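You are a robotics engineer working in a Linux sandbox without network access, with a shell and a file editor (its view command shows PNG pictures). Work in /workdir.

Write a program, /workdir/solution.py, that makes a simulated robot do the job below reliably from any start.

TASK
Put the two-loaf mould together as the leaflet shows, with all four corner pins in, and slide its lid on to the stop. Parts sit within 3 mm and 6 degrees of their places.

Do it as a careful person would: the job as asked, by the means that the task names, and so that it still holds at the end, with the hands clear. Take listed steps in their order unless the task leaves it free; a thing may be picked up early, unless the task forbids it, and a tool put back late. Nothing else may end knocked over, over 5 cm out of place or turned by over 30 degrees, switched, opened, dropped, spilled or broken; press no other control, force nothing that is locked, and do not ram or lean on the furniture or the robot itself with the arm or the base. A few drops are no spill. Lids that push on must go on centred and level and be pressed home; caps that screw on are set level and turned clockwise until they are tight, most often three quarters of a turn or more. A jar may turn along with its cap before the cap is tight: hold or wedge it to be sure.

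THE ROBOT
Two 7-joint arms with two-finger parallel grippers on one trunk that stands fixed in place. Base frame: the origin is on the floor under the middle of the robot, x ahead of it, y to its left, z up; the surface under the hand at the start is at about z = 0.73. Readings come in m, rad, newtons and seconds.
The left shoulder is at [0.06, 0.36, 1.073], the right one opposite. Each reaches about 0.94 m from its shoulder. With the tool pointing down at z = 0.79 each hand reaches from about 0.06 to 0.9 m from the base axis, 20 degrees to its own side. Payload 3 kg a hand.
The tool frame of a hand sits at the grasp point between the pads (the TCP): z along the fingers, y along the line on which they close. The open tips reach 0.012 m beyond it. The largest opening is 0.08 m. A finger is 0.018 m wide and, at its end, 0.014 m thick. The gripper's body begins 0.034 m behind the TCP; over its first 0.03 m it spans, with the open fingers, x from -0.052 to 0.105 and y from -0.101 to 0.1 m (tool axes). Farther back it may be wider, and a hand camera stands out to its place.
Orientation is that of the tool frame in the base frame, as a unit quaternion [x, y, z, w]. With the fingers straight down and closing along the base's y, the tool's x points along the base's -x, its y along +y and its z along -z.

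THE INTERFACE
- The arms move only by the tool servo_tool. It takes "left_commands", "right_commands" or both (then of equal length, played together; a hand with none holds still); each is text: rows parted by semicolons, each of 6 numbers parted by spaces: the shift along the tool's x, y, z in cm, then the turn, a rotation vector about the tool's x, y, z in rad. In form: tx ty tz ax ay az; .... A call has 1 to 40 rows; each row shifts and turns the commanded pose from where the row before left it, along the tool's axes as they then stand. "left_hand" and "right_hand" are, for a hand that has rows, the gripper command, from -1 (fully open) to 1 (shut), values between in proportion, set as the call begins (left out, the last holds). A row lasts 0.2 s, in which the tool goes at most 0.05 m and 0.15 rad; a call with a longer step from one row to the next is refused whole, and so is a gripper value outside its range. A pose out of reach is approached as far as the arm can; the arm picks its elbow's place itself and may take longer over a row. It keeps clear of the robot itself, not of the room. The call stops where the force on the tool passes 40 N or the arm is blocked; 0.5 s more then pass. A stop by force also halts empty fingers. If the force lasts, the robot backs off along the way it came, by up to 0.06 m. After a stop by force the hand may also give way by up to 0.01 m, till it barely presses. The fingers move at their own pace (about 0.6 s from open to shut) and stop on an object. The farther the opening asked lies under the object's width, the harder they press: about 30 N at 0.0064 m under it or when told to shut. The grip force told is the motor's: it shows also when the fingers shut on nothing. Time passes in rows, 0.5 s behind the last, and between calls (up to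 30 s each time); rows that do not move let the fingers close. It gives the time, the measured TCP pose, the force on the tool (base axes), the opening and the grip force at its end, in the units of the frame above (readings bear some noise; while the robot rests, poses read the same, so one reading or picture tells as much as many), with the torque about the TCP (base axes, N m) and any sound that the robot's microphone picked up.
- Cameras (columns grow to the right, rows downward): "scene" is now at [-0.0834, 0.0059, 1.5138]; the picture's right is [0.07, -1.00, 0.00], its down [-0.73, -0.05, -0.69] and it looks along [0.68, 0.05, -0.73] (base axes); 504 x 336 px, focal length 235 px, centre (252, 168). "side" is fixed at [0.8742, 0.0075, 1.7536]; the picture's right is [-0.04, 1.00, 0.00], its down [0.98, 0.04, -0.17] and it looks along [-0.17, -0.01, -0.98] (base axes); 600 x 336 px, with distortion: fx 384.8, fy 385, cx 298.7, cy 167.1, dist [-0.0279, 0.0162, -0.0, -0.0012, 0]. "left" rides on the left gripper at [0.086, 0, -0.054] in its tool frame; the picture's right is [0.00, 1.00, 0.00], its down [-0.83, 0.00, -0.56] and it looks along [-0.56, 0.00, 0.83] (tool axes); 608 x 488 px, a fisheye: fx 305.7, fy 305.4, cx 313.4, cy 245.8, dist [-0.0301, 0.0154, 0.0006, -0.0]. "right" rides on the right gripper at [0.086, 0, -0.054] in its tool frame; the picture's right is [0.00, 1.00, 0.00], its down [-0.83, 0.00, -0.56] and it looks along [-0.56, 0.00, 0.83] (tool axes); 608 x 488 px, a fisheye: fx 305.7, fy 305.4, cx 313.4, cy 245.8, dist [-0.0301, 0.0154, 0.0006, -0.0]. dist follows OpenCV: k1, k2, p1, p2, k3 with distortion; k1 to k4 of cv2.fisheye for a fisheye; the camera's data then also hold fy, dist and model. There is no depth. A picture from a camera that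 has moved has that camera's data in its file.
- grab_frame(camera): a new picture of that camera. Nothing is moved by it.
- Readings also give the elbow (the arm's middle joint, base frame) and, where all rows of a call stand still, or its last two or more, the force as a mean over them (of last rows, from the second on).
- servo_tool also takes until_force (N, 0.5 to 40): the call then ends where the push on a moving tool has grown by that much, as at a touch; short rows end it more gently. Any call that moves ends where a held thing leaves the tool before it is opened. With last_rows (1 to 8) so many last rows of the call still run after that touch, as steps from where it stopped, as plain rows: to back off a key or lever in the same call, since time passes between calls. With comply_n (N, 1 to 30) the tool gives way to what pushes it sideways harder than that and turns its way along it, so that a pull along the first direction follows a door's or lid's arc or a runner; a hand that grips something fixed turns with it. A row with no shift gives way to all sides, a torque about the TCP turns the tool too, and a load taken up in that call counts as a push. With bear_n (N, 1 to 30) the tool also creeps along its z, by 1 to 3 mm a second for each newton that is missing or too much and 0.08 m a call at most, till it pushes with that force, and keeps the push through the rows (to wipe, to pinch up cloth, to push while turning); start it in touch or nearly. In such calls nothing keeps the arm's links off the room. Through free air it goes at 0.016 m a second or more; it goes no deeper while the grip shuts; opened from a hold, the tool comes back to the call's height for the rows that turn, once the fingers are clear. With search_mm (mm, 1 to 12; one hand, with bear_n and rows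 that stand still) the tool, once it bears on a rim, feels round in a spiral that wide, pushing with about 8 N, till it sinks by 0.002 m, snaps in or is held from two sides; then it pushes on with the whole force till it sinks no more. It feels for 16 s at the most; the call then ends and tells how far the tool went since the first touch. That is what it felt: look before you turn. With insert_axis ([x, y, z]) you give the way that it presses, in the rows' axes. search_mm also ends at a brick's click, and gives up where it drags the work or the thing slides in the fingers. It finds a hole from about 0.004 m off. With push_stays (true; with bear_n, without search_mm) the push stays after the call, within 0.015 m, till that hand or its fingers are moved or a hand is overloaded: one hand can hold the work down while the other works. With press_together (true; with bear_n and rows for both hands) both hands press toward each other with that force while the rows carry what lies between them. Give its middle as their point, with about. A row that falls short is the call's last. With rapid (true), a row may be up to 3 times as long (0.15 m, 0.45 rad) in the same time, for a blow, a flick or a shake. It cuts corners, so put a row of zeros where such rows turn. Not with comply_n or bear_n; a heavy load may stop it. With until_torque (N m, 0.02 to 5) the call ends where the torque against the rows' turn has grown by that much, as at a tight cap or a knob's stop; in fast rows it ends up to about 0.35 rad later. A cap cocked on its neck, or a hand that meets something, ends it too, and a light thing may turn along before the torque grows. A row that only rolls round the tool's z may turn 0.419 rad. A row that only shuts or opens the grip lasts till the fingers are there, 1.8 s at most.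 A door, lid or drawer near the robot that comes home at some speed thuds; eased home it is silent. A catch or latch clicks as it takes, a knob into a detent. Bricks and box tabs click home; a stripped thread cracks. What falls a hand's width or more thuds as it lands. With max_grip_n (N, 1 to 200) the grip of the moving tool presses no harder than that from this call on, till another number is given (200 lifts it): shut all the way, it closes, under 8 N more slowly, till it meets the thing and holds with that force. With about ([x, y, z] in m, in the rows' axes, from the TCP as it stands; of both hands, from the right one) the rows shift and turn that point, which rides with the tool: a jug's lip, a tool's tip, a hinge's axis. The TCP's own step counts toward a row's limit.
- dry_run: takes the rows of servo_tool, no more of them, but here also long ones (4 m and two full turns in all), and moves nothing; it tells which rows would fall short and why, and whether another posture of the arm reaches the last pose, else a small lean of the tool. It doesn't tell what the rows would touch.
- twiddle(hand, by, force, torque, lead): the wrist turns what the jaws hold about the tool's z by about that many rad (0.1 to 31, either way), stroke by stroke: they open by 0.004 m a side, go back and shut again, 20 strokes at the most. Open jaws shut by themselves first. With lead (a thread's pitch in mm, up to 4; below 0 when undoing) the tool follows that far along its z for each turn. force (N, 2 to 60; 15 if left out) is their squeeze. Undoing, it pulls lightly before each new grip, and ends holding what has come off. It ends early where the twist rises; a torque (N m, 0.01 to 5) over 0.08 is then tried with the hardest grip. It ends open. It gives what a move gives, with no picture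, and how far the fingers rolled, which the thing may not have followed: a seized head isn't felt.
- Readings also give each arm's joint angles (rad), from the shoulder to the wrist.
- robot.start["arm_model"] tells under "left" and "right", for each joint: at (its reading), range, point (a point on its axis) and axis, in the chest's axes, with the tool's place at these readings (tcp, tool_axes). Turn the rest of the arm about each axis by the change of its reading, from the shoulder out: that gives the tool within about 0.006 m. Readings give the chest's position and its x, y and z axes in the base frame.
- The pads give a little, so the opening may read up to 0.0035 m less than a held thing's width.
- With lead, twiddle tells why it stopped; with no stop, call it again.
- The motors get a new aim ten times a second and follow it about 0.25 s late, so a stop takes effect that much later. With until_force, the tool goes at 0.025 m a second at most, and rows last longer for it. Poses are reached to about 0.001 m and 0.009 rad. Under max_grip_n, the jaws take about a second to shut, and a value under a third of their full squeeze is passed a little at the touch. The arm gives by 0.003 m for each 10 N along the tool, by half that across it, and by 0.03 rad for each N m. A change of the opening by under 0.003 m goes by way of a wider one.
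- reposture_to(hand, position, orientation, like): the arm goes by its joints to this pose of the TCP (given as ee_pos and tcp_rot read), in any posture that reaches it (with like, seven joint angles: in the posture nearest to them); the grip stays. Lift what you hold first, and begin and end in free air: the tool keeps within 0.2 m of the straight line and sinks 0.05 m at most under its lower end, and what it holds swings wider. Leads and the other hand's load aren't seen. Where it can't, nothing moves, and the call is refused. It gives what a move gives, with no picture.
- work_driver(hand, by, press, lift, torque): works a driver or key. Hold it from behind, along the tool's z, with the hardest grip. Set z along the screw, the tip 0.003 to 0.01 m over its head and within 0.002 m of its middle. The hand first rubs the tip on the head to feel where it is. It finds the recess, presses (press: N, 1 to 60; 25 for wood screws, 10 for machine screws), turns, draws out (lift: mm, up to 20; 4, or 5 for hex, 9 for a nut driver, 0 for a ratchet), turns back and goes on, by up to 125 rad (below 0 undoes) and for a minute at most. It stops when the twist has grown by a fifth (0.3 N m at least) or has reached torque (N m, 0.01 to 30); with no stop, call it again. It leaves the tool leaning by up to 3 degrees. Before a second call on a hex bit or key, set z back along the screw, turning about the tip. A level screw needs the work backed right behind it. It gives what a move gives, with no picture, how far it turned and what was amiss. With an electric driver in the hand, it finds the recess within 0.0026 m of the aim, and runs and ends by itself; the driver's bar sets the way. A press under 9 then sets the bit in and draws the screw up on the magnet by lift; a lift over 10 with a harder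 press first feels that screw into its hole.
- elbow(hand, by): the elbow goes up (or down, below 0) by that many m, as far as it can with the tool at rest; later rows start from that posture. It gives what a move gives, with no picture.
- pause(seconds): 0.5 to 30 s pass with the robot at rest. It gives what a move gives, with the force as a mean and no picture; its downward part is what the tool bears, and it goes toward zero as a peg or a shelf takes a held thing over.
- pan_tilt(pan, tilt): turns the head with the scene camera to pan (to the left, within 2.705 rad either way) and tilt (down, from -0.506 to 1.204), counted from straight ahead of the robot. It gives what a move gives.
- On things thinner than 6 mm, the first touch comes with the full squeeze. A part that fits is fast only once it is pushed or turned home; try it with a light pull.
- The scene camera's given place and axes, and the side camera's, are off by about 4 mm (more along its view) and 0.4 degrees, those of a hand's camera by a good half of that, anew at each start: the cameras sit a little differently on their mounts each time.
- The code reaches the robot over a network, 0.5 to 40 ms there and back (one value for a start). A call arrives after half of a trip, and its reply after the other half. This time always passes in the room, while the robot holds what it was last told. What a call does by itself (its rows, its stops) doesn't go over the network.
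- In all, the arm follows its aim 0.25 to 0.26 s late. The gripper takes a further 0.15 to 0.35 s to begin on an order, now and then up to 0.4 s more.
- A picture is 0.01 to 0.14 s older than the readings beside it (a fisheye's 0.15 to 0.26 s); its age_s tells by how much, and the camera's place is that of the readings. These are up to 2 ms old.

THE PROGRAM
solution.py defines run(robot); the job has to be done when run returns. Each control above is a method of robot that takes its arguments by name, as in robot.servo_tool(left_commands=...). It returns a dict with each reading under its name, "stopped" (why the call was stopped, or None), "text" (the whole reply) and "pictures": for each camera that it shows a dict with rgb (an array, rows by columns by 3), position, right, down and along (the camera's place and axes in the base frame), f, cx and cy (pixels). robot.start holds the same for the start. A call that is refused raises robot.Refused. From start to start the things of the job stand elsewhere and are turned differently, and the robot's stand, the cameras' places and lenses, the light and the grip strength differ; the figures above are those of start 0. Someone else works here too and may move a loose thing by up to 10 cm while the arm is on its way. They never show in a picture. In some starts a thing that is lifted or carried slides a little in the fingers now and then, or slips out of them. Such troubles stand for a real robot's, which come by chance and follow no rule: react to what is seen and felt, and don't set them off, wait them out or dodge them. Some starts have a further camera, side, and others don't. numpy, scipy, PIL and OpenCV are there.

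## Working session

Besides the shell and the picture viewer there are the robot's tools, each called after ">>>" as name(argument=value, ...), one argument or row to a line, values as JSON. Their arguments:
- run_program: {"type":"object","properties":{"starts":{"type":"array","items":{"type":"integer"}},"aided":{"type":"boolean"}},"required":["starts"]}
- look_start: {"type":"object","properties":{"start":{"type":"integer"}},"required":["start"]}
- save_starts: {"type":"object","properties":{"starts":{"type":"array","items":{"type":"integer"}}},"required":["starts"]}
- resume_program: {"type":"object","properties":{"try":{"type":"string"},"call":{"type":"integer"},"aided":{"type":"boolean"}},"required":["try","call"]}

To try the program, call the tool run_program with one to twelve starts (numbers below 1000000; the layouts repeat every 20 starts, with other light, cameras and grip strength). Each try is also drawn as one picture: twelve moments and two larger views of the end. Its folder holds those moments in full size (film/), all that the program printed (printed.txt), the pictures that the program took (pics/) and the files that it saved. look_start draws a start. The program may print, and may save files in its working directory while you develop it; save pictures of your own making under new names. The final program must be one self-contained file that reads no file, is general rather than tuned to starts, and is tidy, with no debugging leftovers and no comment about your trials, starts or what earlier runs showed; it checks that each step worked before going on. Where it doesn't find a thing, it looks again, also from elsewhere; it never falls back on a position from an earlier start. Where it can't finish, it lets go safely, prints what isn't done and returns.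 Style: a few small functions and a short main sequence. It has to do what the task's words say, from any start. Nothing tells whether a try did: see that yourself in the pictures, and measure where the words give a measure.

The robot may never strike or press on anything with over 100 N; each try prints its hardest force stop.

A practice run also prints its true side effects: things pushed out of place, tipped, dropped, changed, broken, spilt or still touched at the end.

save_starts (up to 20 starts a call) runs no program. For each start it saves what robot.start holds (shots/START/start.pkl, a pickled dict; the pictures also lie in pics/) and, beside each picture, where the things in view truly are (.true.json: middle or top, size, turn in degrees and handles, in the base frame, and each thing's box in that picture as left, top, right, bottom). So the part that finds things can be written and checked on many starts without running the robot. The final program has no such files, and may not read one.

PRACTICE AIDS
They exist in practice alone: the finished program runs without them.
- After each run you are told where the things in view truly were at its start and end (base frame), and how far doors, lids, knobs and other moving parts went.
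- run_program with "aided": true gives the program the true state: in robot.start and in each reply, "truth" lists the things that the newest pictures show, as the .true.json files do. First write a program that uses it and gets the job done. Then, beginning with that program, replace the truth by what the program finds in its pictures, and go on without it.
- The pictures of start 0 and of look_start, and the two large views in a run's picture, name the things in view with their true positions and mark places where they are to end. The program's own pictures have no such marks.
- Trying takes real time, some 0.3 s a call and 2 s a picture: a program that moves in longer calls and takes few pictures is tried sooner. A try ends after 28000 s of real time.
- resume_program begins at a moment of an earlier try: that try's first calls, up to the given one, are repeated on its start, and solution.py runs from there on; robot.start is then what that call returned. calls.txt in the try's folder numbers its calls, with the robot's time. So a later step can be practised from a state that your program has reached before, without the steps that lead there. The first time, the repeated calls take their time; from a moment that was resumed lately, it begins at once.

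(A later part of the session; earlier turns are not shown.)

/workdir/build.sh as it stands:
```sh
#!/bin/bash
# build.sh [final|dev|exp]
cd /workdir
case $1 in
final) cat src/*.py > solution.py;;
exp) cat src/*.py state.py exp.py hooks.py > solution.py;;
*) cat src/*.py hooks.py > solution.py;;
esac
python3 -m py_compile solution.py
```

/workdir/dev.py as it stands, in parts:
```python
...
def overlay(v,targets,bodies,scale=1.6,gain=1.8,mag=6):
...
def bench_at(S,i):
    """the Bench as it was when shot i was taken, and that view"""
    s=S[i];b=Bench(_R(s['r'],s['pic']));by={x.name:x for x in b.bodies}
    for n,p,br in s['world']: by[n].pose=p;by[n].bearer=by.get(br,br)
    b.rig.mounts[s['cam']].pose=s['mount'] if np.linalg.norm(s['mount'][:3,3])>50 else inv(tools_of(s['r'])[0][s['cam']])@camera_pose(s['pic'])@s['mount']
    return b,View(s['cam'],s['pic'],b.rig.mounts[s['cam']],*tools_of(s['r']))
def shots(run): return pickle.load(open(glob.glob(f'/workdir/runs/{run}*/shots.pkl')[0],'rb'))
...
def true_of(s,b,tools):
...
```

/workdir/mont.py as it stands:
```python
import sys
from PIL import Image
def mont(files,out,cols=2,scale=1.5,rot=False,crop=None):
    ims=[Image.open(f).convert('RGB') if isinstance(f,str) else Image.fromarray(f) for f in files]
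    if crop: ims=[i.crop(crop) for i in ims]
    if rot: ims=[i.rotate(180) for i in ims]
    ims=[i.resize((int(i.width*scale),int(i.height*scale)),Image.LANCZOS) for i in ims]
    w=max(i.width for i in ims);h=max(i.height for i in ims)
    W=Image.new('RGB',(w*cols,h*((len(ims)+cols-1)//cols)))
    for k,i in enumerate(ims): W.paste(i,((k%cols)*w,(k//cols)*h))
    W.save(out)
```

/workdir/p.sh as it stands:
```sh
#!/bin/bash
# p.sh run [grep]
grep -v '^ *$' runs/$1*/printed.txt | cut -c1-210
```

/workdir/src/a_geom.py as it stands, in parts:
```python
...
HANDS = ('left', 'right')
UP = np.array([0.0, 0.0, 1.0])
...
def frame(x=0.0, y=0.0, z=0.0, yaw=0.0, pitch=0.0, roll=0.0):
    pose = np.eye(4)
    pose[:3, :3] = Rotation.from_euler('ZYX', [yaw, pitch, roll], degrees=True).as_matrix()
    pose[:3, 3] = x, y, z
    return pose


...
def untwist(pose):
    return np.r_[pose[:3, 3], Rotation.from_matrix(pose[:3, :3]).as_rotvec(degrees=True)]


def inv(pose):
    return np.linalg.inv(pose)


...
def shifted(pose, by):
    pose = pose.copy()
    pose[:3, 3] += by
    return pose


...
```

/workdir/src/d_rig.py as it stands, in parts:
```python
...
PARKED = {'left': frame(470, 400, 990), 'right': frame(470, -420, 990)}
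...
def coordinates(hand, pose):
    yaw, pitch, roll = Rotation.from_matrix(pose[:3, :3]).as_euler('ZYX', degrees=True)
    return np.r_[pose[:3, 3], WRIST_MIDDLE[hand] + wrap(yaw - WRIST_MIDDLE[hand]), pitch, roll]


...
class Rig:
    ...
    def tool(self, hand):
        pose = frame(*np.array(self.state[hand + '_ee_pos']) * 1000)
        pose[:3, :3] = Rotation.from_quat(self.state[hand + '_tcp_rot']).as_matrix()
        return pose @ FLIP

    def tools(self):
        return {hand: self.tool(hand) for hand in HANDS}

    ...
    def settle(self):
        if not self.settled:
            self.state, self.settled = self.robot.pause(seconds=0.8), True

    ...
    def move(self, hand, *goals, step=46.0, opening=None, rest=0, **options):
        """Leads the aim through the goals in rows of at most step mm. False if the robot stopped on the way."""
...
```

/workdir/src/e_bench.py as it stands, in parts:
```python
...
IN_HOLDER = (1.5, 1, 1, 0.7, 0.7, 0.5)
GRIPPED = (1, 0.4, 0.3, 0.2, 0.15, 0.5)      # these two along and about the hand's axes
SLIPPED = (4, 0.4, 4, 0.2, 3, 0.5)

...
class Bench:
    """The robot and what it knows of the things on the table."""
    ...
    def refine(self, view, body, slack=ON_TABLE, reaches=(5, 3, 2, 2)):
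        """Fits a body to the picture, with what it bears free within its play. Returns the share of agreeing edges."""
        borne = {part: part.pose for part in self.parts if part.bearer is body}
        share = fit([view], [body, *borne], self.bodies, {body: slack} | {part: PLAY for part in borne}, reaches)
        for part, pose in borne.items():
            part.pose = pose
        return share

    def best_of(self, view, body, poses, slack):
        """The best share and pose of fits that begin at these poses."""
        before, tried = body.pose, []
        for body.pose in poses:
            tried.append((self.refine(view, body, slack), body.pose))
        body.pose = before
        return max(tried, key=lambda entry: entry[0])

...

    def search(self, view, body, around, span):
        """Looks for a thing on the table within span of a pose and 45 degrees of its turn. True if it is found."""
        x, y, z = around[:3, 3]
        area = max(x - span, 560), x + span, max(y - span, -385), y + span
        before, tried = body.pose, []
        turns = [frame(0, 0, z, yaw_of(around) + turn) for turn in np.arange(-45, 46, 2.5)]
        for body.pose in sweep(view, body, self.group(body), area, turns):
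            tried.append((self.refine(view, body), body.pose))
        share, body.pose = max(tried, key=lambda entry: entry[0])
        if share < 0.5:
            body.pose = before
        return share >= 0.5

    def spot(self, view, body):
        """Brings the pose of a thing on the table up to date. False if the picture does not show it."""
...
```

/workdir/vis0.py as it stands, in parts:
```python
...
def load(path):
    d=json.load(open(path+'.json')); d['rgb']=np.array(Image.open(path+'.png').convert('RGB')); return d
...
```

```bash
cd /workdir; cat > exp.py <<'EOF'

def run(robot):
    b=Bench(robot);rig=b.rig;rng=np.random.default_rng(1)
    def err(h,g): return (coordinates(h,rig.tool(h))-coordinates(h,g))
    f=lambda e:'['+' '.join(f'{v:5.1f}' for v in e[:3])+'|'+' '.join(f'{v:4.1f}' for v in e[3:])+']'
    spots={'left':[(765,200,-185),(675,-60,-90),(770,245,-5),(590,-60,-90),(835,140,-186),(614,-150,-170),(665,157,-185),(633,30,10)],
           'right':[(763,-300,3),(667,57,90),(810,-290,3),(600,57,90),(762,-60,180),(633,-268,180)]}
    for h in HANDS:
        o=[x for x in HANDS if x!=h][0]
        rig.move(o,PARKED[o])
        for x,y,yaw in spots[h]:
            g=lambda z:frame(x,y,z,yaw)
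            out=[]
            rig.move(h,shifted(rig.aim[h],50*UP),g(960),g(910));out.append(f(err(h,g(910))))
            rig.settle();out.append(f(err(h,g(910))))
            rig.move(h,g(900),step=5);out.append(f(err(h,g(900))))
            print('RES',h,x,y,*out);out=[]
            for k in range(2):
                rig.aim[h]=rig.tool(h);rig.move(h,g(899-k));out.append(f(err(h,g(899-k))))
            rig.move(h,g(892),step=3);out.append(f(err(h,g(892))))
            rig.move(h,g(880),step=3);out.append(f(err(h,g(880))))
            print('RES      ',*out)
        rig.move(h,shifted(rig.aim[h],80*UP))
EOF
./build.sh exp
```

```text
(no output)
```

>>> run_program(
  starts=[0],
)

```text
start 0: the program ran to its end; ended at 152 s after 102 calls; force stops 0; side effects: none; picture: runs/013_start0/film.png
truly, at the start (base frame, m): black mould base middle [0.834, -0.066, 0.738], turned -82.0 degrees; black sliding lid middle [0.628, -0.111, 0.747], turned -88.0 degrees; long mould side middle [0.738, 0.199, 0.776], turned -6.0 degrees; short mould end middle [0.637, 0.14, 0.775], turned -6.0 degrees; long mould side middle [0.743, 0.243, 0.776], turned -6.0 degrees; short mould end middle [0.824, 0.119, 0.775], turned -6.0 degrees; copper divider middle [0.731, 0.138, 0.769], turned -6.0 degrees; brass corner pin middle [0.703, -0.278, 0.771], turned -89.0 degrees; brass corner pin middle [0.748, -0.277, 0.771], turned -89.0 degrees; brass corner pin middle [0.793, -0.276, 0.771], turned -89.0 degrees; brass corner pin middle [0.838, -0.275, 0.771], turned -89.0 degrees; pin holder middle [0.771, -0.277, 0.752], turned 1.0 degrees; red press bar middle [0.75, 0.338, 0.76], turned 0.0 degrees; slotted holder middle [0.736, 0.182, 0.745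], turned -6.0 degrees; white nozzle middle [0.657, 0.48, 0.75], turned -90.0 degrees; grey clamp plate middle [0.75, 0.406, 0.76], turned 0.0 degrees
truly, at the end (base frame, m): black mould base middle [0.834, -0.066, 0.738], turned -82.0 degrees; black sliding lid middle [0.628, -0.111, 0.747], turned -88.0 degrees; long mould side middle [0.738, 0.199, 0.776], turned -6.0 degrees; short mould end middle [0.637, 0.14, 0.775], turned -6.0 degrees; long mould side middle [0.743, 0.243, 0.776], turned -6.0 degrees; short mould end middle [0.824, 0.119, 0.775], turned -6.0 degrees; copper divider middle [0.731, 0.138, 0.769], turned -6.0 degrees; brass corner pin middle [0.703, -0.278, 0.771], turned -89.0 degrees; brass corner pin middle [0.748, -0.277, 0.771], turned -89.0 degrees; brass corner pin middle [0.793, -0.276, 0.771], turned -89.0 degrees; brass corner pin middle [0.838, -0.275, 0.771], turned -89.0 degrees; pin holder middle [0.771, -0.277, 0.752], turned 1.0 degrees; white nozzle middle [0.657, 0.48, 0.75], turned -90.0 degrees; white nozzle middle [0.657, 0.535, 0.75], turned -90.0 degrees; grey clamp plate middle [0.75, 0.406, 0.76], turned 0.0 degrees; red press bar middle [0.75, 0.338, 0.76], turned 0.0 degrees
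```

```bash
cd /workdir; ./p.sh 013 | grep RES
```

```text
RES left 765 200 [ -0.3   0.0   0.2|-0.0  0.2 -0.1] [ -0.3   0.0   0.1|-0.0  0.2 -0.1] [ -0.1  -0.4  -0.2|-0.0  0.2 -0.1]
RES       [ -0.4   0.9  -0.2|-0.0 -0.3  0.0] [  0.7  -0.1  -0.1|-0.0  0.2 -0.0] [ -0.1  -0.4   0.5|-0.0  0.2 -0.1] [  0.0  -0.3   0.7|-0.0  0.2 -0.1]
RES left 675 -60 [  0.8   0.2   0.5| 0.2 -0.2  0.1] [  0.9   0.3   0.4|-0.0 -0.2  0.1] [  1.3   0.0   0.6|-0.0 -0.2  0.1]
RES       [ -0.4  -1.5   0.1| 0.0  0.2  0.1] [  0.0   0.9   0.1|-0.0 -0.2  0.1] [  0.0   0.9  -0.4|-0.0 -0.2  0.1] [  0.5   0.8   0.3|-0.0 -0.2  0.1]
RES left 770 245 [ -1.5   1.0   0.0| 0.3  0.2 -0.2] [ -1.6   0.9  -0.1| 0.2  0.2 -0.2] [ -1.3   1.0  -0.9| 0.2  0.2 -0.2]
RES       [  0.0  -0.1   0.4| 0.2 -0.2 -0.1] [  0.8   0.0   0.5|-0.2  0.2  0.1] [  0.8  -0.1   0.2|-0.2  0.2  0.1] [  0.5   0.4  -0.3|-0.2  0.2  0.1]
RES left 590 -60 [ -1.1   1.6  -1.1|-0.1  0.3 -0.0] [ -1.0   1.7  -1.0|-0.1  0.3 -0.0] [ -0.8   0.9  -1.5|-0.1  0.3 -0.0]
RES       [  0.4   0.0  -0.3|-0.1 -0.2  0.0] [ -0.7  -0.1   0.4|-0.1 -0.1  0.1] [ -0.6  -0.4   0.3|-0.1 -0.2  0.0] [ -0.6  -0.2   0.8|-0.1 -0.2  0.0]
RES left 835 140 [ -5.9  -3.7  48.9| 1.9  0.1 -0.1] [ -6.0  -3.8  48.7| 2.1  0.1 -0.1] [ -6.6  -4.1  49.6| 2.1  0.1 -0.1]
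RES       [  0.4   0.2   0.6|-0.2  0.0  0.0] [  0.6  -0.1  -0.8|-0.2 -0.1 -0.1] [ -0.1  -0.4  -0.9|-0.2 -0.1 -0.1] [ -0.4  -0.3  -1.0|-0.2 -0.1 -0.1]
RES left 614 -150 [  0.1  -0.4   1.0| 0.1 -0.1  0.2] [  0.1  -0.4   0.7| 0.1 -0.1  0.2] [  0.2  -0.6   0.5|-0.0 -0.1  0.2]
RES       [ -0.1   0.1   0.3|-0.0 -0.2 -0.2] [  0.3   0.4  -0.1| 0.1  0.3  0.3] [  0.2  -0.1  -0.1| 0.1  0.3  0.3] [ -0.7  -0.1  -0.6|-0.0  0.2  0.2]
RES left 665 157 [ -0.5  -0.4   1.1|-0.0  0.3 -0.1] [ -0.5  -0.4   0.7| 0.1  0.3 -0.1] [ -1.0  -0.2   0.2| 0.1  0.3 -0.2]
RES       [  0.2   0.0   0.4| 0.1 -0.1  0.5] [  0.0   0.9  -0.7| 0.1 -0.2 -0.1] [  0.3   0.8   0.0| 0.1 -0.2 -0.1] [  0.2   0.6  -0.6| 0.1 -0.2 -0.1]
RES left 633 30 [ -0.2   0.3  -2.5| 0.1  0.1  0.1] [ -0.2   0.2  -2.5| 0.1  0.1  0.1] [  0.2  -0.1  -2.5| 0.1  0.1  0.1]
RES       [  0.2  -0.1   0.9| 0.1  0.1  0.1] [ -0.2   0.8  -0.6| 0.1 -0.3 -0.0] [ -0.2   0.4  -0.6| 0.1 -0.3 -0.0] [ -0.1   0.3  -0.2| 0.1 -0.3 -0.0]
RES right 763 -300 [  0.9   0.6   0.6|-0.0  0.1  0.0] [  0.8   0.6   0.5|-0.0  0.1  0.0] [  0.9   0.9   0.9|-0.0  0.1  0.0]
RES       [ -0.1  -0.4   0.1|-0.0  0.1  0.0] [ -0.1  -0.6  -0.3|-0.0  0.1  0.0] [ -0.1  -0.5  -0.7|-0.0 -0.3 -0.0] [ -0.4  -0.7  -0.7|-0.0 -0.5 -0.0]
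RES right 667 57 [ -0.1  -0.1  -0.6| 0.0  0.2  0.0] [ -0.1  -0.2  -0.5| 0.0  0.2  0.0] [  0.4   0.0  -1.3|-0.0  0.2 -0.1]
RES       [ -0.8  -0.1  -0.4| 0.0 -0.3  0.0] [  0.3   0.0   0.9|-0.0  0.2 -0.1] [  0.6  -0.2   0.2| 0.0  0.2  0.0] [  0.1  -0.3   0.0|-0.0  0.2 -0.1]
RES right 810 -290 [ -0.1   0.1   0.6| 0.2  0.1  0.1] [ -0.3  -0.1   0.3|-0.3 -0.0  0.1] [  0.1   0.1   0.5|-0.3 -0.0  0.1]
RES       [  0.0   0.2   0.7| 0.3 -0.0  0.1] [  0.0  -0.5  -0.1|-0.3  0.0 -0.3] [ -0.1  -0.6  -0.3|-0.3  0.0 -0.3] [  0.1  -0.4   0.1|-0.3  0.0 -0.3]
RES right 600 57 [  0.6  -0.6  -2.5|-0.0  0.6 -0.2] [  0.7  -0.8  -2.5|-0.1  0.5 -0.3] [  0.6  -0.2  -2.8|-0.1  0.5 -0.3]
RES       [ -0.3  -0.3  -0.1|-0.0 -0.2  0.1] [ -0.7   1.1  -0.2| 0.0  0.2  0.0] [ -0.3   0.0  -0.2| 0.0  0.2  0.1] [  0.0   0.4  -0.1| 0.0  0.2  0.1]
RES right 762 -60 [  1.0   0.2  -1.1| 0.1 -0.0  0.1] [  0.8   0.4  -0.9| 0.1  0.0  0.0] [  0.2   0.7  -0.3| 0.1 -0.0  0.1]
RES       [  0.2  -0.5  -0.4| 0.1 -0.0  0.1] [ -0.7   0.2   0.1| 0.1  0.1  0.1] [ -0.4   0.3  -0.1| 0.1  0.0  0.0] [ -0.4   0.4   0.7| 0.1 -0.0  0.1]
RES right 633 -268 [ -1.1   0.9  -0.1|-0.3 -0.2 -0.1] [ -0.9   0.8   0.0|-0.3 -0.2 -0.1] [ -0.9   0.9   0.5|-0.3 -0.2  0.0]
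RES       [  0.0  -0.3  -0.8| 0.2  0.3 -0.1] [  0.1   0.7   0.6|-0.3 -0.2 -0.1] [ -0.3   0.2  -0.4|-0.3 -0.2 -0.1] [ -0.9   0.0   0.3|-0.3 -0.2 -0.1]
```

```bash
cd /workdir; python3 - <<'EOF'
import re
s=open('src/e_bench.py').read()
a=s.index('    def best_of');b=s.index('    def search')
s=s[:a]+'''    def fits(self, view, body, poses, slack):
        """The shares and poses of fits that begin at these poses."""
        before, tried = body.pose, []
        for body.pose in poses:
            tried.append((self.refine(view, body, slack), body.pose))
        body.pose = before
        return tried

    def inspect(self, view, part):
        """Measures how a held part lies in the fingers, where it may have slid or turned. False if it is not seen."""
        def merit(entry):
            slip = untwist(entry[1] @ inv(part.pose))
            return entry[0] - 0.012 * np.linalg.norm(slip[:3]) - 0.03 * min(abs(slip[4]), 6)

        tried = self.fits(view, part, [part.pose], GRIPPED)
        if tried[0][0] < 0.85:
            tried += self.fits(view, part, [frame(0, 0, z) @ part.pose for z in (-4, -8, -12)], SLID)
        if max(share for share, _ in tried) < 0.7:
            slips = [frame(0, 0, z, 0, turn) @ part.pose for z in (0, -6) for turn in (-12, -6, 0, 6, 12)]
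            tried += self.fits(view, part, slips, SLID_AND_TURNED)
        share, pose = max(tried, key=merit)
        if share > 0.5:
            part.pose = pose
        return share

'''+s[b:]
s=s.replace('''GRIPPED = (1, 0.4, 0.3, 0.2, 0.15, 0.5)      # these two along and about the hand's axes
SLIPPED = (4, 0.4, 4, 0.2, 3, 0.5)''','''GRIPPED = (1, 0.4, 0.3, 0.2, 0.15, 0.5)      # these three along and about the hand's axes
SLID = (2, 0.4, 3, 0.2, 0.2, 0.5)
SLID_AND_TURNED = (4, 0.4, 4, 0.2, 3, 0.5)''')
open('src/e_bench.py','w').write(s)
EOF
cat > t.py <<'EOF'
from dev import *
for d in sorted(glob.glob(f'runs/{sys.argv[1]}*')):
    S=pickle.load(open(d+'/shots.pkl','rb'))
    for i,s in enumerate(S):
        b,v=bench_at(S,i)
        for p in b.parts:
            if p.bearer==s['cam'] and (len(sys.argv)<3 or sys.argv[2] in p.name):
                r0=true_of(s,p,v.tools);b.spot(v,b.base);before=p.pose;t=time.time()
                q=b.inspect(v,p);r=true_of(s,p,v.tools);R=v.tools[s['cam']][:3,:3]
                print(d[5:],i,f'{p.name:10s} {q:.2f}',untwist(p.pose@inv(before)),*((r0[0]@R,r[0]@R,r[1]['tilt']) if r else ()),f'{time.time()-t:.1f}s')
EOF
python3 t.py 012 side; python3 t.py 012 end
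```

```text
012_start0 6 near side  0.80 [ 0.14 -0.08 -0.82  0.01  0.07  0.02] [-0.34 -0.48  0.  ] [-0.46 -0.4   0.83] 0 0.1s
012_start0 9 far side   0.87 [-0.7  -0.01 -7.15  0.03  0.01 -0.12] [-0.58  0.91 -7.5 ] [ 0.12  0.91 -0.34] 0 0.1s
012_start0 10 far side   0.87 [-0.36 -0.   -6.44  0.01 -0.09 -0.13] [-1.15 -0.1  -7.21] [-0.82 -0.1  -0.77] 0 0.1s
012_start0 11 far side   0.75 [ 0.79  0.07 -7.93  0.01 -0.04  0.05] [ 0.1  0.4 -7. ] [-0.71  0.33  0.93] 1 0.1s
012_start0 12 far side   0.77 [ 1.32  0.03 -7.16 -0.01 -0.08  0.04] [-0.26  0.35 -6.3 ] [-1.62  0.32  0.86] 2 0.1s
012_start1 6 near side  1.00 [ 0.06  0.09  0.1  -0.02 -0.03 -0.23] [ 0.13 -0.45 -0.  ] [ 0.05 -0.53 -0.1 ] 0 0.0s
012_start1 9 far side   0.90 [-0.05  0.13  0.1  -0.01 -0.   -0.41] [-0.24  0.28 -0.29] [-0.17  0.15 -0.39] 0 0.0s
012_start2 7 near side  0.72 [-0.01  0.05  0.03 -0.03 -0.   -0.18] [-0.43 -0.48  0.6 ] [-0.43 -0.52  0.57] 0 0.1s
012_start2 10 far side   0.87 [ 0.21 -0.06 -6.97  0.02 -0.02 -0.23] [-0.31 -0.12 -7.21] [-0.52 -0.07 -0.24] 0 0.2s
012_start2 11 far side   0.78 [ 1.5   0.05 -7.08 -0.   -0.02  0.11] [ 0.98  0.01 -7.  ] [-0.54 -0.04  0.08] 2 0.1s
012_start2 12 far side   0.87 [-0.19 -0.02 -6.61  0.   -0.01 -0.15] [-0.69 -0.23 -6.61] [-0.5  -0.21 -0.  ] 0 0.1s
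012_start2 13 far side   0.87 [-0.21 -0.01 -6.48  0.01  0.01 -0.18] [-0.2  -0.02 -6.61] [ 0.03 -0.01 -0.13] 0 0.1s
012_start3 6 near side  0.85 [ 0.31 -0.11 -1.15  0.    0.06  0.18] [ 0.99 -0.21 -0.19] [ 0.71 -0.1   0.96] 0 0.1s
012_start3 9 far side   0.72 [ 0.    0.01  0.04  0.01 -0.02  0.01] [ 0.04 -0.15 -0.3 ] [ 0.04 -0.17 -0.34] 0 0.1s
012_start4 6 near side  0.94 [-0.29  0.1  -1.3  -0.01 12.08  0.06] [ 0.2   0.11 -0.19] [5.72 0.02 0.77] 0 0.6s
012_start4 9 far side   0.72 [ 0.27  0.16  0.1  -0.    0.02 -0.29] [ 0.38 -0.25  0.6 ] [ 0.14 -0.41  0.5 ] 0 0.1s
012_start4 10 far side   0.71 [-0.15 -0.01 -0.74 -0.01 11.59  0.2 ] [ 1.62 -0.11  1.89] [ 6.7  -0.09  2.05] 3 0.4s
012_start4 11 far side   0.65 [ 1.37 -0.    3.28 -0.02 -3.07 -0.32] [0.83 0.56 2.11] [-1.84  0.57 -1.19] 3 0.4s
012_start5 6 near side  0.85 [ 0.28 -0.13  0.09 -0.   -0.01 -0.09] [ 0.5   0.15 -0.  ] [ 0.21  0.28 -0.09] 0 0.0s
012_start5 9 far side   0.93 [ 0.28  0.02  0.04 -0.02 -0.01 -0.11] [ 0.3  -0.2   0.01] [ 0.02 -0.21 -0.03] 0 0.0s
012_start1 12 left end   0.89 [ 0.13  0.09  0.02 -0.1   0.02 -0.18] [ 0.17 -0.5   0.57] [ 0.01 -0.55  0.56] 0 0.0s
012_start1 15 right end  0.97 [ 0.08  0.1  -0.02 -0.07  0.01 -0.13] [-0.25 -0.58  0.3 ] [-0.35 -0.69  0.32] 0 0.0s
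012_start3 12 left end   0.93 [ 0.01 -0.04 -0.04 -0.05 -0.01  0.04] [-0.53  0.19  0.4 ] [-0.54  0.25  0.45] 0 0.0s
012_start3 15 right end  0.83 [ 0.77 -0.05  0.01 -0.02 -0.02  0.14] [-0.74 -0.2   0.39] [-1.48 -0.13  0.39] 0 0.1s
012_start4 14 left end   0.91 [ 0.6   0.07  0.11 -0.04  0.01  0.01] [ 0.66 -0.12  0.45] [ 0.06 -0.16  0.35] 0 0.0s
012_start4 17 right end  0.91 [ 0.26  0.01  0.02 -0.    0.02 -0.12] [ 0.23 -0.26  0.26] [-0.05 -0.3   0.24] 0 0.0s
012_start5 12 left end   0.95 [-0.2   0.06 -0.05 -0.08  0.   -0.02] [-0.69  0.07  0.55] [-0.49  0.05  0.62] 0 0.0s
012_start5 15 right end  0.91 [ 0.35  0.02 -0.06 -0.03  0.02 -0.09] [0.38 0.2  0.34] [0.02 0.16 0.4 ] 0 0.0s
012_start5 16 right end  0.91 [ 0.01 -0.01 -0.01 -0.02  0.01 -0.04] [-0.18  0.2   0.72] [-0.2   0.21  0.74] 1 0.0s
```

```bash
cd /workdir; cat mont.py; cat > t2.py <<'EOF'
from dev import *
S=shots('012_start4');ims=[]
for i in (6,10):
    b,v=bench_at(S,i);p=[p for p in b.parts if p.bearer=='left'][0];b.spot(v,b.base)
    print(b.fits(v,p,[p.pose],GRIPPED)[0][0])
    ims.append(overlay(v,[p],b.bodies,scale=1.3))
    b.inspect(v,p);ims.append(overlay(v,[p],b.bodies,scale=1.3))
im=np.vstack([np.hstack(ims[:2]),np.hstack(ims[2:])])
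cv2.imwrite('v/a.png',im[...,::-1])
EOF
python3 t2.py
```

```text
import sys
from PIL import Image
def mont(files,out,cols=2,scale=1.5,rot=False,crop=None):
    ims=[Image.open(f).convert('RGB') if isinstance(f,str) else Image.fromarray(f) for f in files]
    if crop: ims=[i.crop(crop) for i in ims]
    if rot: ims=[i.rotate(180) for i in ims]
    ims=[i.resize((int(i.width*scale),int(i.height*scale)),Image.LANCZOS) for i in ims]
    w=max(i.width for i in ims);h=max(i.height for i in ims)
    W=Image.new('RGB',(w*cols,h*((len(ims)+cols-1)//cols)))
    for k,i in enumerate(ims): W.paste(i,((k%cols)*w,(k//cols)*h))
    W.save(out)
0.6009227220299884
0.45138055222088835
```

View /workdir/v/a.png

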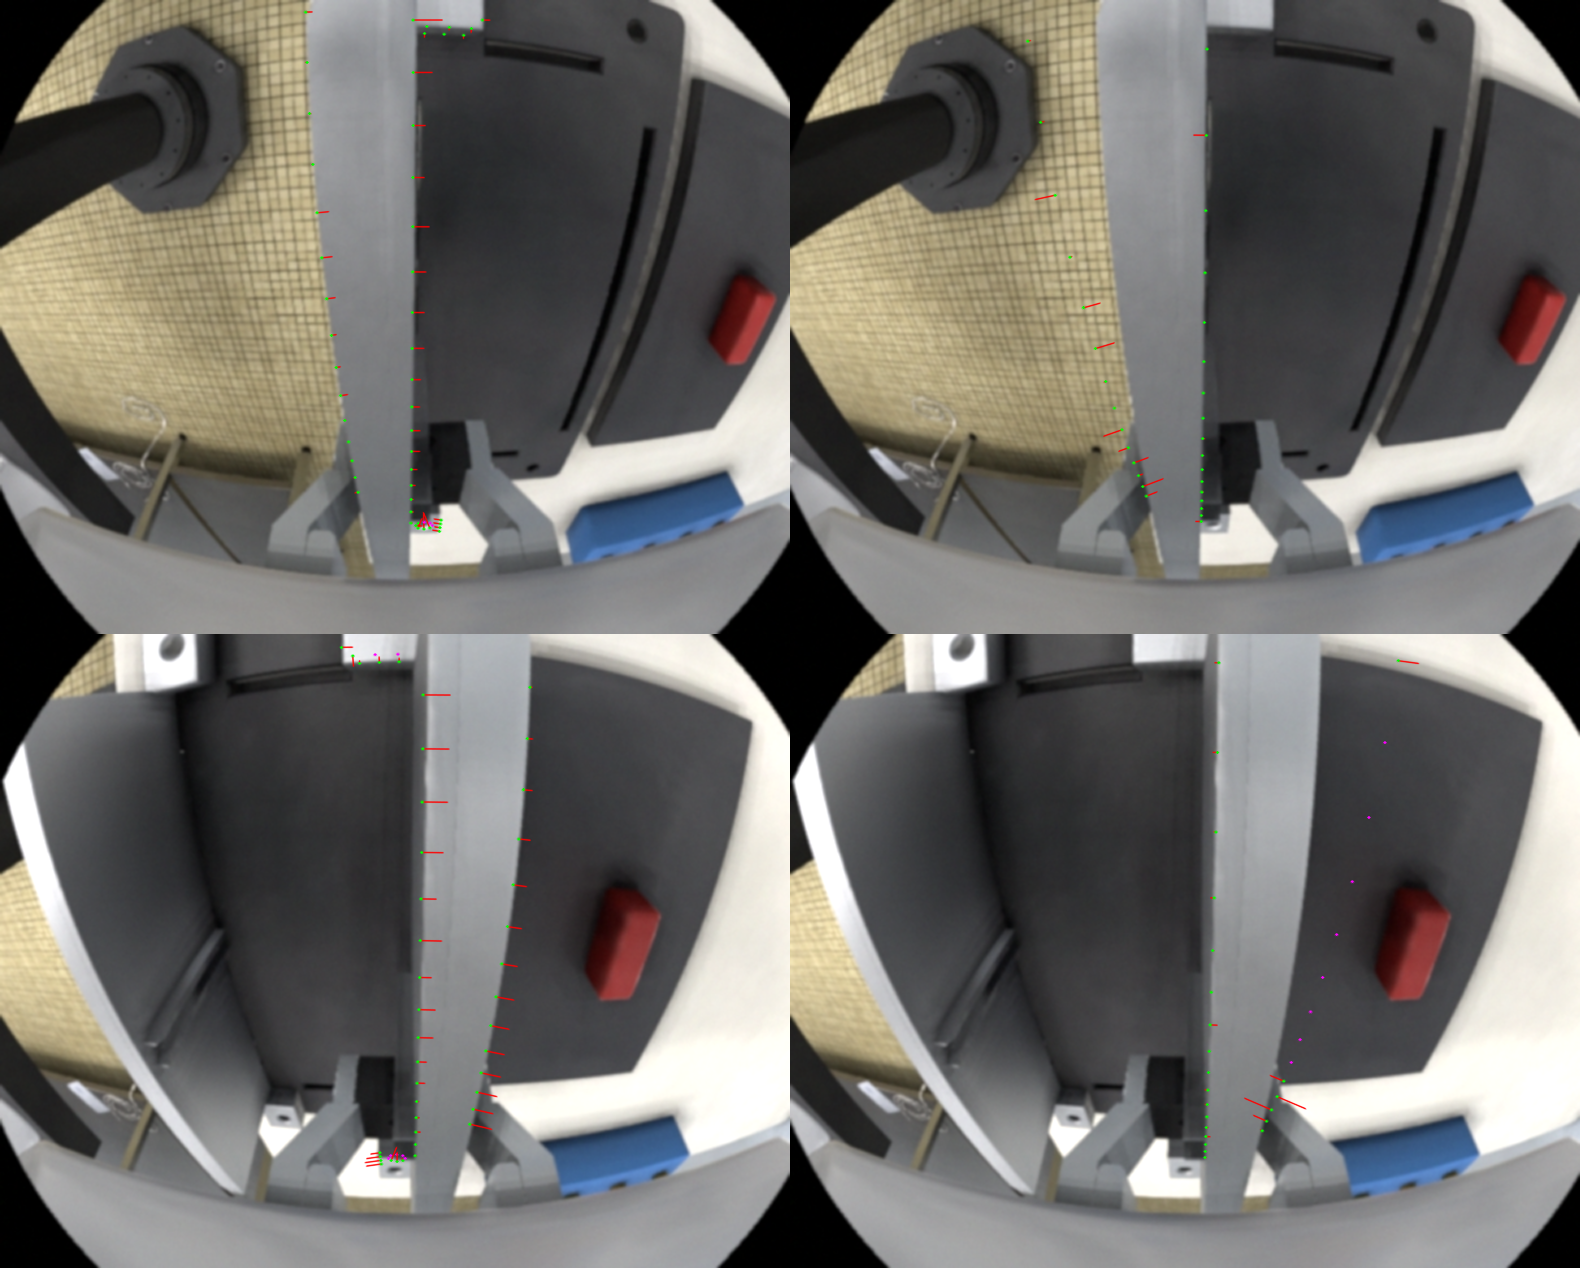

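```bash
cd /workdir; for s in 0 2; do ./p.sh 012_start$s | cut -c1-170 | sed -n '/== near side/,$p' | grep -v refine | head -34; echo; done; tail -5 runs/012_start0/calls.txt | cut -c1-200
```

```text
== near side
  #29 t61/124 l [744.1 241.1 861.6 -6.5 -0.1 0.1] e[1.1 1.2 1.0|-0.2 -0.1 0.1] F[1.8 -0.1 0.2] T[0.01 0.01 -0.01] w29.8 g0 
  shot 5 left #31
      TRUE black sliding lid [762. -65. 747.] yaw -90.0 tilt 0
      TRUE brass thumb nut [765. 480. 750.] yaw -90.0 tilt 0
  #32 t66/131 l [742.4 240.4 801.0 -6.5 0.2 -0.0] e[-0.3 0.5 0.4|-0.1 0.2 -0.0] F[-0.6 -0.8 -0.1] T[-0.01 0.01 0.01] w29.8 g0 
  #33 t68/134 l [742.4 240.2 800.9 -6.5 0.2 0.1] e[-0.3 0.3 0.3|-0.1 0.2 0.1] F[-0.3 -1.1 -0.1] T[0.01 -0.18 -0.04] w9.2 g30 
  #34 t69/139 l [742.0 240.5 842.9 -6.5 0.3 -0.0] e[-0.7 0.6 0.3|-0.1 0.3 -0.0] F[-0.3 0.6 -2.2] T[0.01 -0.03 0.01] w9.2 g30 
  #35 t72/149 l [589.9 -64.1 824.2 -89.4 0.3 -0.2] e[-0.6 0.4 1.9|0.2 0.1 -0.2] F[0.6 0.5 -2.8] T[0.01 -0.01 -0.02] w9.2 g30 
  shot 6 left #37
      TRUE long mould side [592. -64. 799.] yaw -89.0 tilt 0
  held 0.563768115942029 [ 0.34 -0.07  1.01 -0.01  0.2  -0.01]
  #38 t75/157 l [590.0 -63.4 812.9 -90.3 0.2 -0.2] e[0.1 0.8 -1.4|-0.6 0.0 -0.2] F[-0.4 0.7 -2.0] T[-0.01 -0.03 0.01] w9.2 g30 
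  #39 t77/162 l [590.3 -64.5 801.1 -90.2 0.3 -0.2] e[0.4 -0.3 2.8|-0.4 0.1 -0.2] F[-2.9 4.8 5.0] T[0.02 0.08 0.04] w9.2 g30 
  seated True [ 0.22  0.29 -0.19 -0.16  0.09 -0.43]
  #40 t78/165 l [590.2 -64.5 801.2 -90.2 0.2 -0.1] e[0.3 -0.3 2.9|-0.4 0.0 -0.1] F[0.1 -0.3 0.7] T[0.03 0.02 0.01] w30.1 g0 
  #41 t80/167 l [590.2 -64.4 860.9 -90.2 0.2 -0.1] e[0.0 0.1 -0.3|0.0 0.0 0.0] F[-0.3 0.0 -0.1] T[0.03 0.00 0.03] w30.1 g0 
  shot 7 left #43
      TRUE long mould side [593. -65. 776.] yaw -90.0 tilt 0
  check 0.603448275862069 [-0.04 -0.11  0.55 -0.08  0.19 -0.07]
== far side
  #44 t85/175 l [738.2 195.2 861.3 -186.7 0.1 -0.0] e[0.5 -1.0 0.7|-0.2 0.1 -0.0] F[-0.1 -0.5 0.7] T[0.01 0.03 0.00] w30.1 g0 
  shot 8 left #46
  #47 t90/184 l [737.9 196.8 800.0 -186.5 0.1 -0.0] e[0.7 0.1 -0.6|-0.2 0.1 -0.0] F[0.2 -0.2 0.6] T[-0.02 -0.03 -0.01] w30.1 g0 
  #48 t91/187 l [737.9 196.8 800.0 -186.5 0.1 -0.0] e[0.7 0.1 -0.6|-0.2 0.1 -0.0] F[0.3 0.0 0.5] T[-0.02 0.01 0.00] w9.1 g30 
  #49 t92/191 l [737.6 196.6 842.0 -186.5 0.1 -0.0] e[0.4 -0.1 -0.6|-0.2 0.1 -0.0] F[0.4 -0.1 -1.6] T[0.03 0.00 0.01] w9.1 g30 
  #50 t96/203 l [672.7 -64.6 821.2 -90.6 -0.1 0.1] e[-0.2 -1.1 -0.2|-0.7 -0.2 0.1] F[0.0 0.7 -2.8] T[-0.01 0.00 0.01] w9.1 g30 
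  shot 9 left #52
      TRUE long mould side [671. -64. 789.] yaw 90.0 tilt 0
  held 0.5007394262052648 [-0.13  0.06 -0.33 -0.01 -0.05 -0.03]
  #53 t99/213 l [672.9 -64.2 814.7 -90.2 -0.1 -0.1] e[0.8 0.6 1.3|-0.1 -0.2 -0.1] F[-1.6 0.8 1.3] T[-0.12 0.05 0.06] w9.1 g30 
  #54 t100/221 l [673.1 -64.4 807.3 -90.0 0.2 0.0] e[1.0 0.4 9.9|0.1 0.0 0.0] F[-4.1 5.0 18.1] T[0.13 0.25 -0.02] w9.1 g30 
  #55 t101/224 l [673.5 -64.5 807.2 -89.8 0.3 -0.3] e[0.4 -0.1 10.8|0.2 0.2 -0.3] F[-6.6 7.7 19.6] T[-0.04 0.35 -0.16] w9.2 g30 
  #56 t102/227 l [673.5 -64.5 807.2 -89.8 0.3 -0.3] e[0.0 0.0 10.8|0.0 0.0 0.0] F[-7.1 7.4 19.0] T[-0.08 0.35 -0.19] w9.1 g30 

== near side
  #32 t61/126 l [745.4 250.3 859.5 -13.1 0.1 -0.0] e[-0.4 -0.5 -1.1|-0.1 0.1 -0.0] F[1.3 -1.0 0.2] T[0.00 0.04 0.00] w30.1 g0 
  shot 6 left #34
      TRUE black sliding lid [760. -68. 747.] yaw -90.0 tilt 0
      TRUE brass thumb nut [765. 480. 750.] yaw -90.0 tilt 0
  #35 t66/134 l [745.9 251.2 799.4 -13.0 0.1 -0.0] e[0.0 0.3 -1.2|0.0 0.1 -0.0] F[-0.1 0.1 0.0] T[0.01 -0.03 -0.01] w30.1 g0 
  #36 t67/136 l [745.9 251.2 799.4 -13.0 0.1 -0.0] e[0.0 0.3 -1.2|0.0 0.1 -0.0] F[0.3 0.5 0.4] T[-0.05 0.02 0.02] w8.9 g27 
  #37 t68/140 l [745.8 251.3 840.7 -13.0 0.2 -0.0] e[-0.1 0.4 -1.9|0.0 0.2 -0.0] F[0.7 0.0 -2.5] T[-0.01 0.00 0.01] w8.9 g27 
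  #38 t72/150 l [591.7 -68.5 821.0 -89.7 -0.1 0.1] e[0.2 -0.0 0.2|0.3 -0.2 0.1] F[-0.2 -0.6 -2.2] T[0.00 -0.02 0.00] w8.9 g27 
  shot 7 left #40
      TRUE long mould side [594. -68. 797.] yaw -90.0 tilt 0
  held 0.5829493087557603 [ 0.14  0.06  0.69 -0.01  0.21 -0.02]
  #41 t74/158 l [589.6 -67.9 813.0 -90.2 0.0 0.0] e[-1.0 0.3 0.2|0.0 -0.1 0.0] F[-0.4 -0.9 -2.1] T[-0.03 0.01 0.02] w8.9 g27 
  #42 t76/163 l [590.6 -67.8 799.3 -90.2 0.0 0.2] e[-0.0 0.4 2.5|0.0 -0.1 0.2] F[0.1 -1.1 2.2] T[0.14 0.04 0.03] w8.9 g27 
  seated True [-0.25  0.14 -0.51  0.16 -0.11  0.04]
  #43 t77/166 l [590.5 -67.5 799.4 -90.2 0.0 0.0] e[-0.1 0.7 2.6|0.0 -0.1 0.0] F[0.0 -0.8 -1.0] T[-0.02 -0.03 -0.01] w29.8 g0 
  #44 t79/168 l [590.7 -67.0 859.4 -90.2 0.0 0.0] e[0.2 0.5 0.0|0.0 0.0 0.0] F[0.2 0.5 -0.6] T[0.00 0.04 0.01] w29.8 g0 
  shot 8 left #46
      TRUE long mould side [593. -67. 776.] yaw -90.0 tilt 0
  check 0.5961328976034858 [-0.53 -0.24  0.31 -0.23  0.26  0.01]
== far side
  #47 t84/177 l [736.1 208.6 861.6 -192.9 -0.1 -0.2] e[0.1 0.6 1.0|0.1 -0.1 -0.2] F[-0.6 -0.3 -0.5] T[0.05 0.00 -0.03] w29.8 g0 
  shot 9 left #49
  #50 t89/185 l [735.9 209.2 799.9 -192.7 -0.1 -0.1] e[-0.2 0.5 -0.7|0.2 -0.1 -0.1] F[-0.6 0.1 0.3] T[-0.01 -0.01 0.01] w29.8 g0 
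  #51 t90/188 l [736.0 209.1 800.0 -192.9 -0.1 0.0] e[-0.1 0.4 -0.6|0.1 -0.1 0.0] F[-0.7 -0.4 0.6] T[-0.11 -0.15 -0.06] w8.6 g27 
  #52 t91/193 l [735.2 208.8 841.4 -192.9 -0.1 -0.1] e[-0.9 0.1 -1.2|0.1 -0.1 -0.1] F[-0.1 -0.9 -2.0] T[-0.02 -0.01 0.02] w8.6 g27 
  #53 t95/205 l [672.7 -68.0 821.2 -90.0 -0.3 0.0] e[-0.6 0.8 -0.2|0.3 -0.2 0.0] F[-0.7 0.3 0.6] T[-0.01 -0.03 -0.01] w8.6 g27 
  shot 10 left #55
      TRUE long mould side [670. -67. 788.] yaw 90.0 tilt 0
  held 0.37588028169014087 [ 0.33 -0.22 -1.82  0.01 -0.31  0.02]
  #56 t97/214 l [673.4 -69.0 815.5 -90.3 -0.4 -0.1] e[0.5 -0.2 2.1|0.1 -0.3 -0.1] F[1.5 1.6 0.2] T[-0.12 -0.09 0.09] w8.6 g27 
  #57 t99/222 l [674.3 -68.2 811.3 -90.5 -0.4 0.1] e[1.4 0.6 13.9|-0.1 -0.3 0.1] F[0.2 0.1 -0.2] T[0.10 -0.04 -0.02] w8.6 g26 stopped in row 6 (left hand): the force on t
  seated False [ 0.3  -1.52 10.9  -0.08  0.29 -0.06]
  #58 t100/226 l [674.7 -68.2 820.6 -90.3 -0.4 0.1] e[0.4 0.0 -0.8|0.2 -0.0 -0.0] F[0.5 0.9 -0.5] T[-0.02 0.03 0.00] w8.6 g27 

67 112.1 s servo_tool
68 113.9 s servo_tool
69 114.7 s servo_tool
70 116.0 s pause
71 116.0 s grab_frame
```

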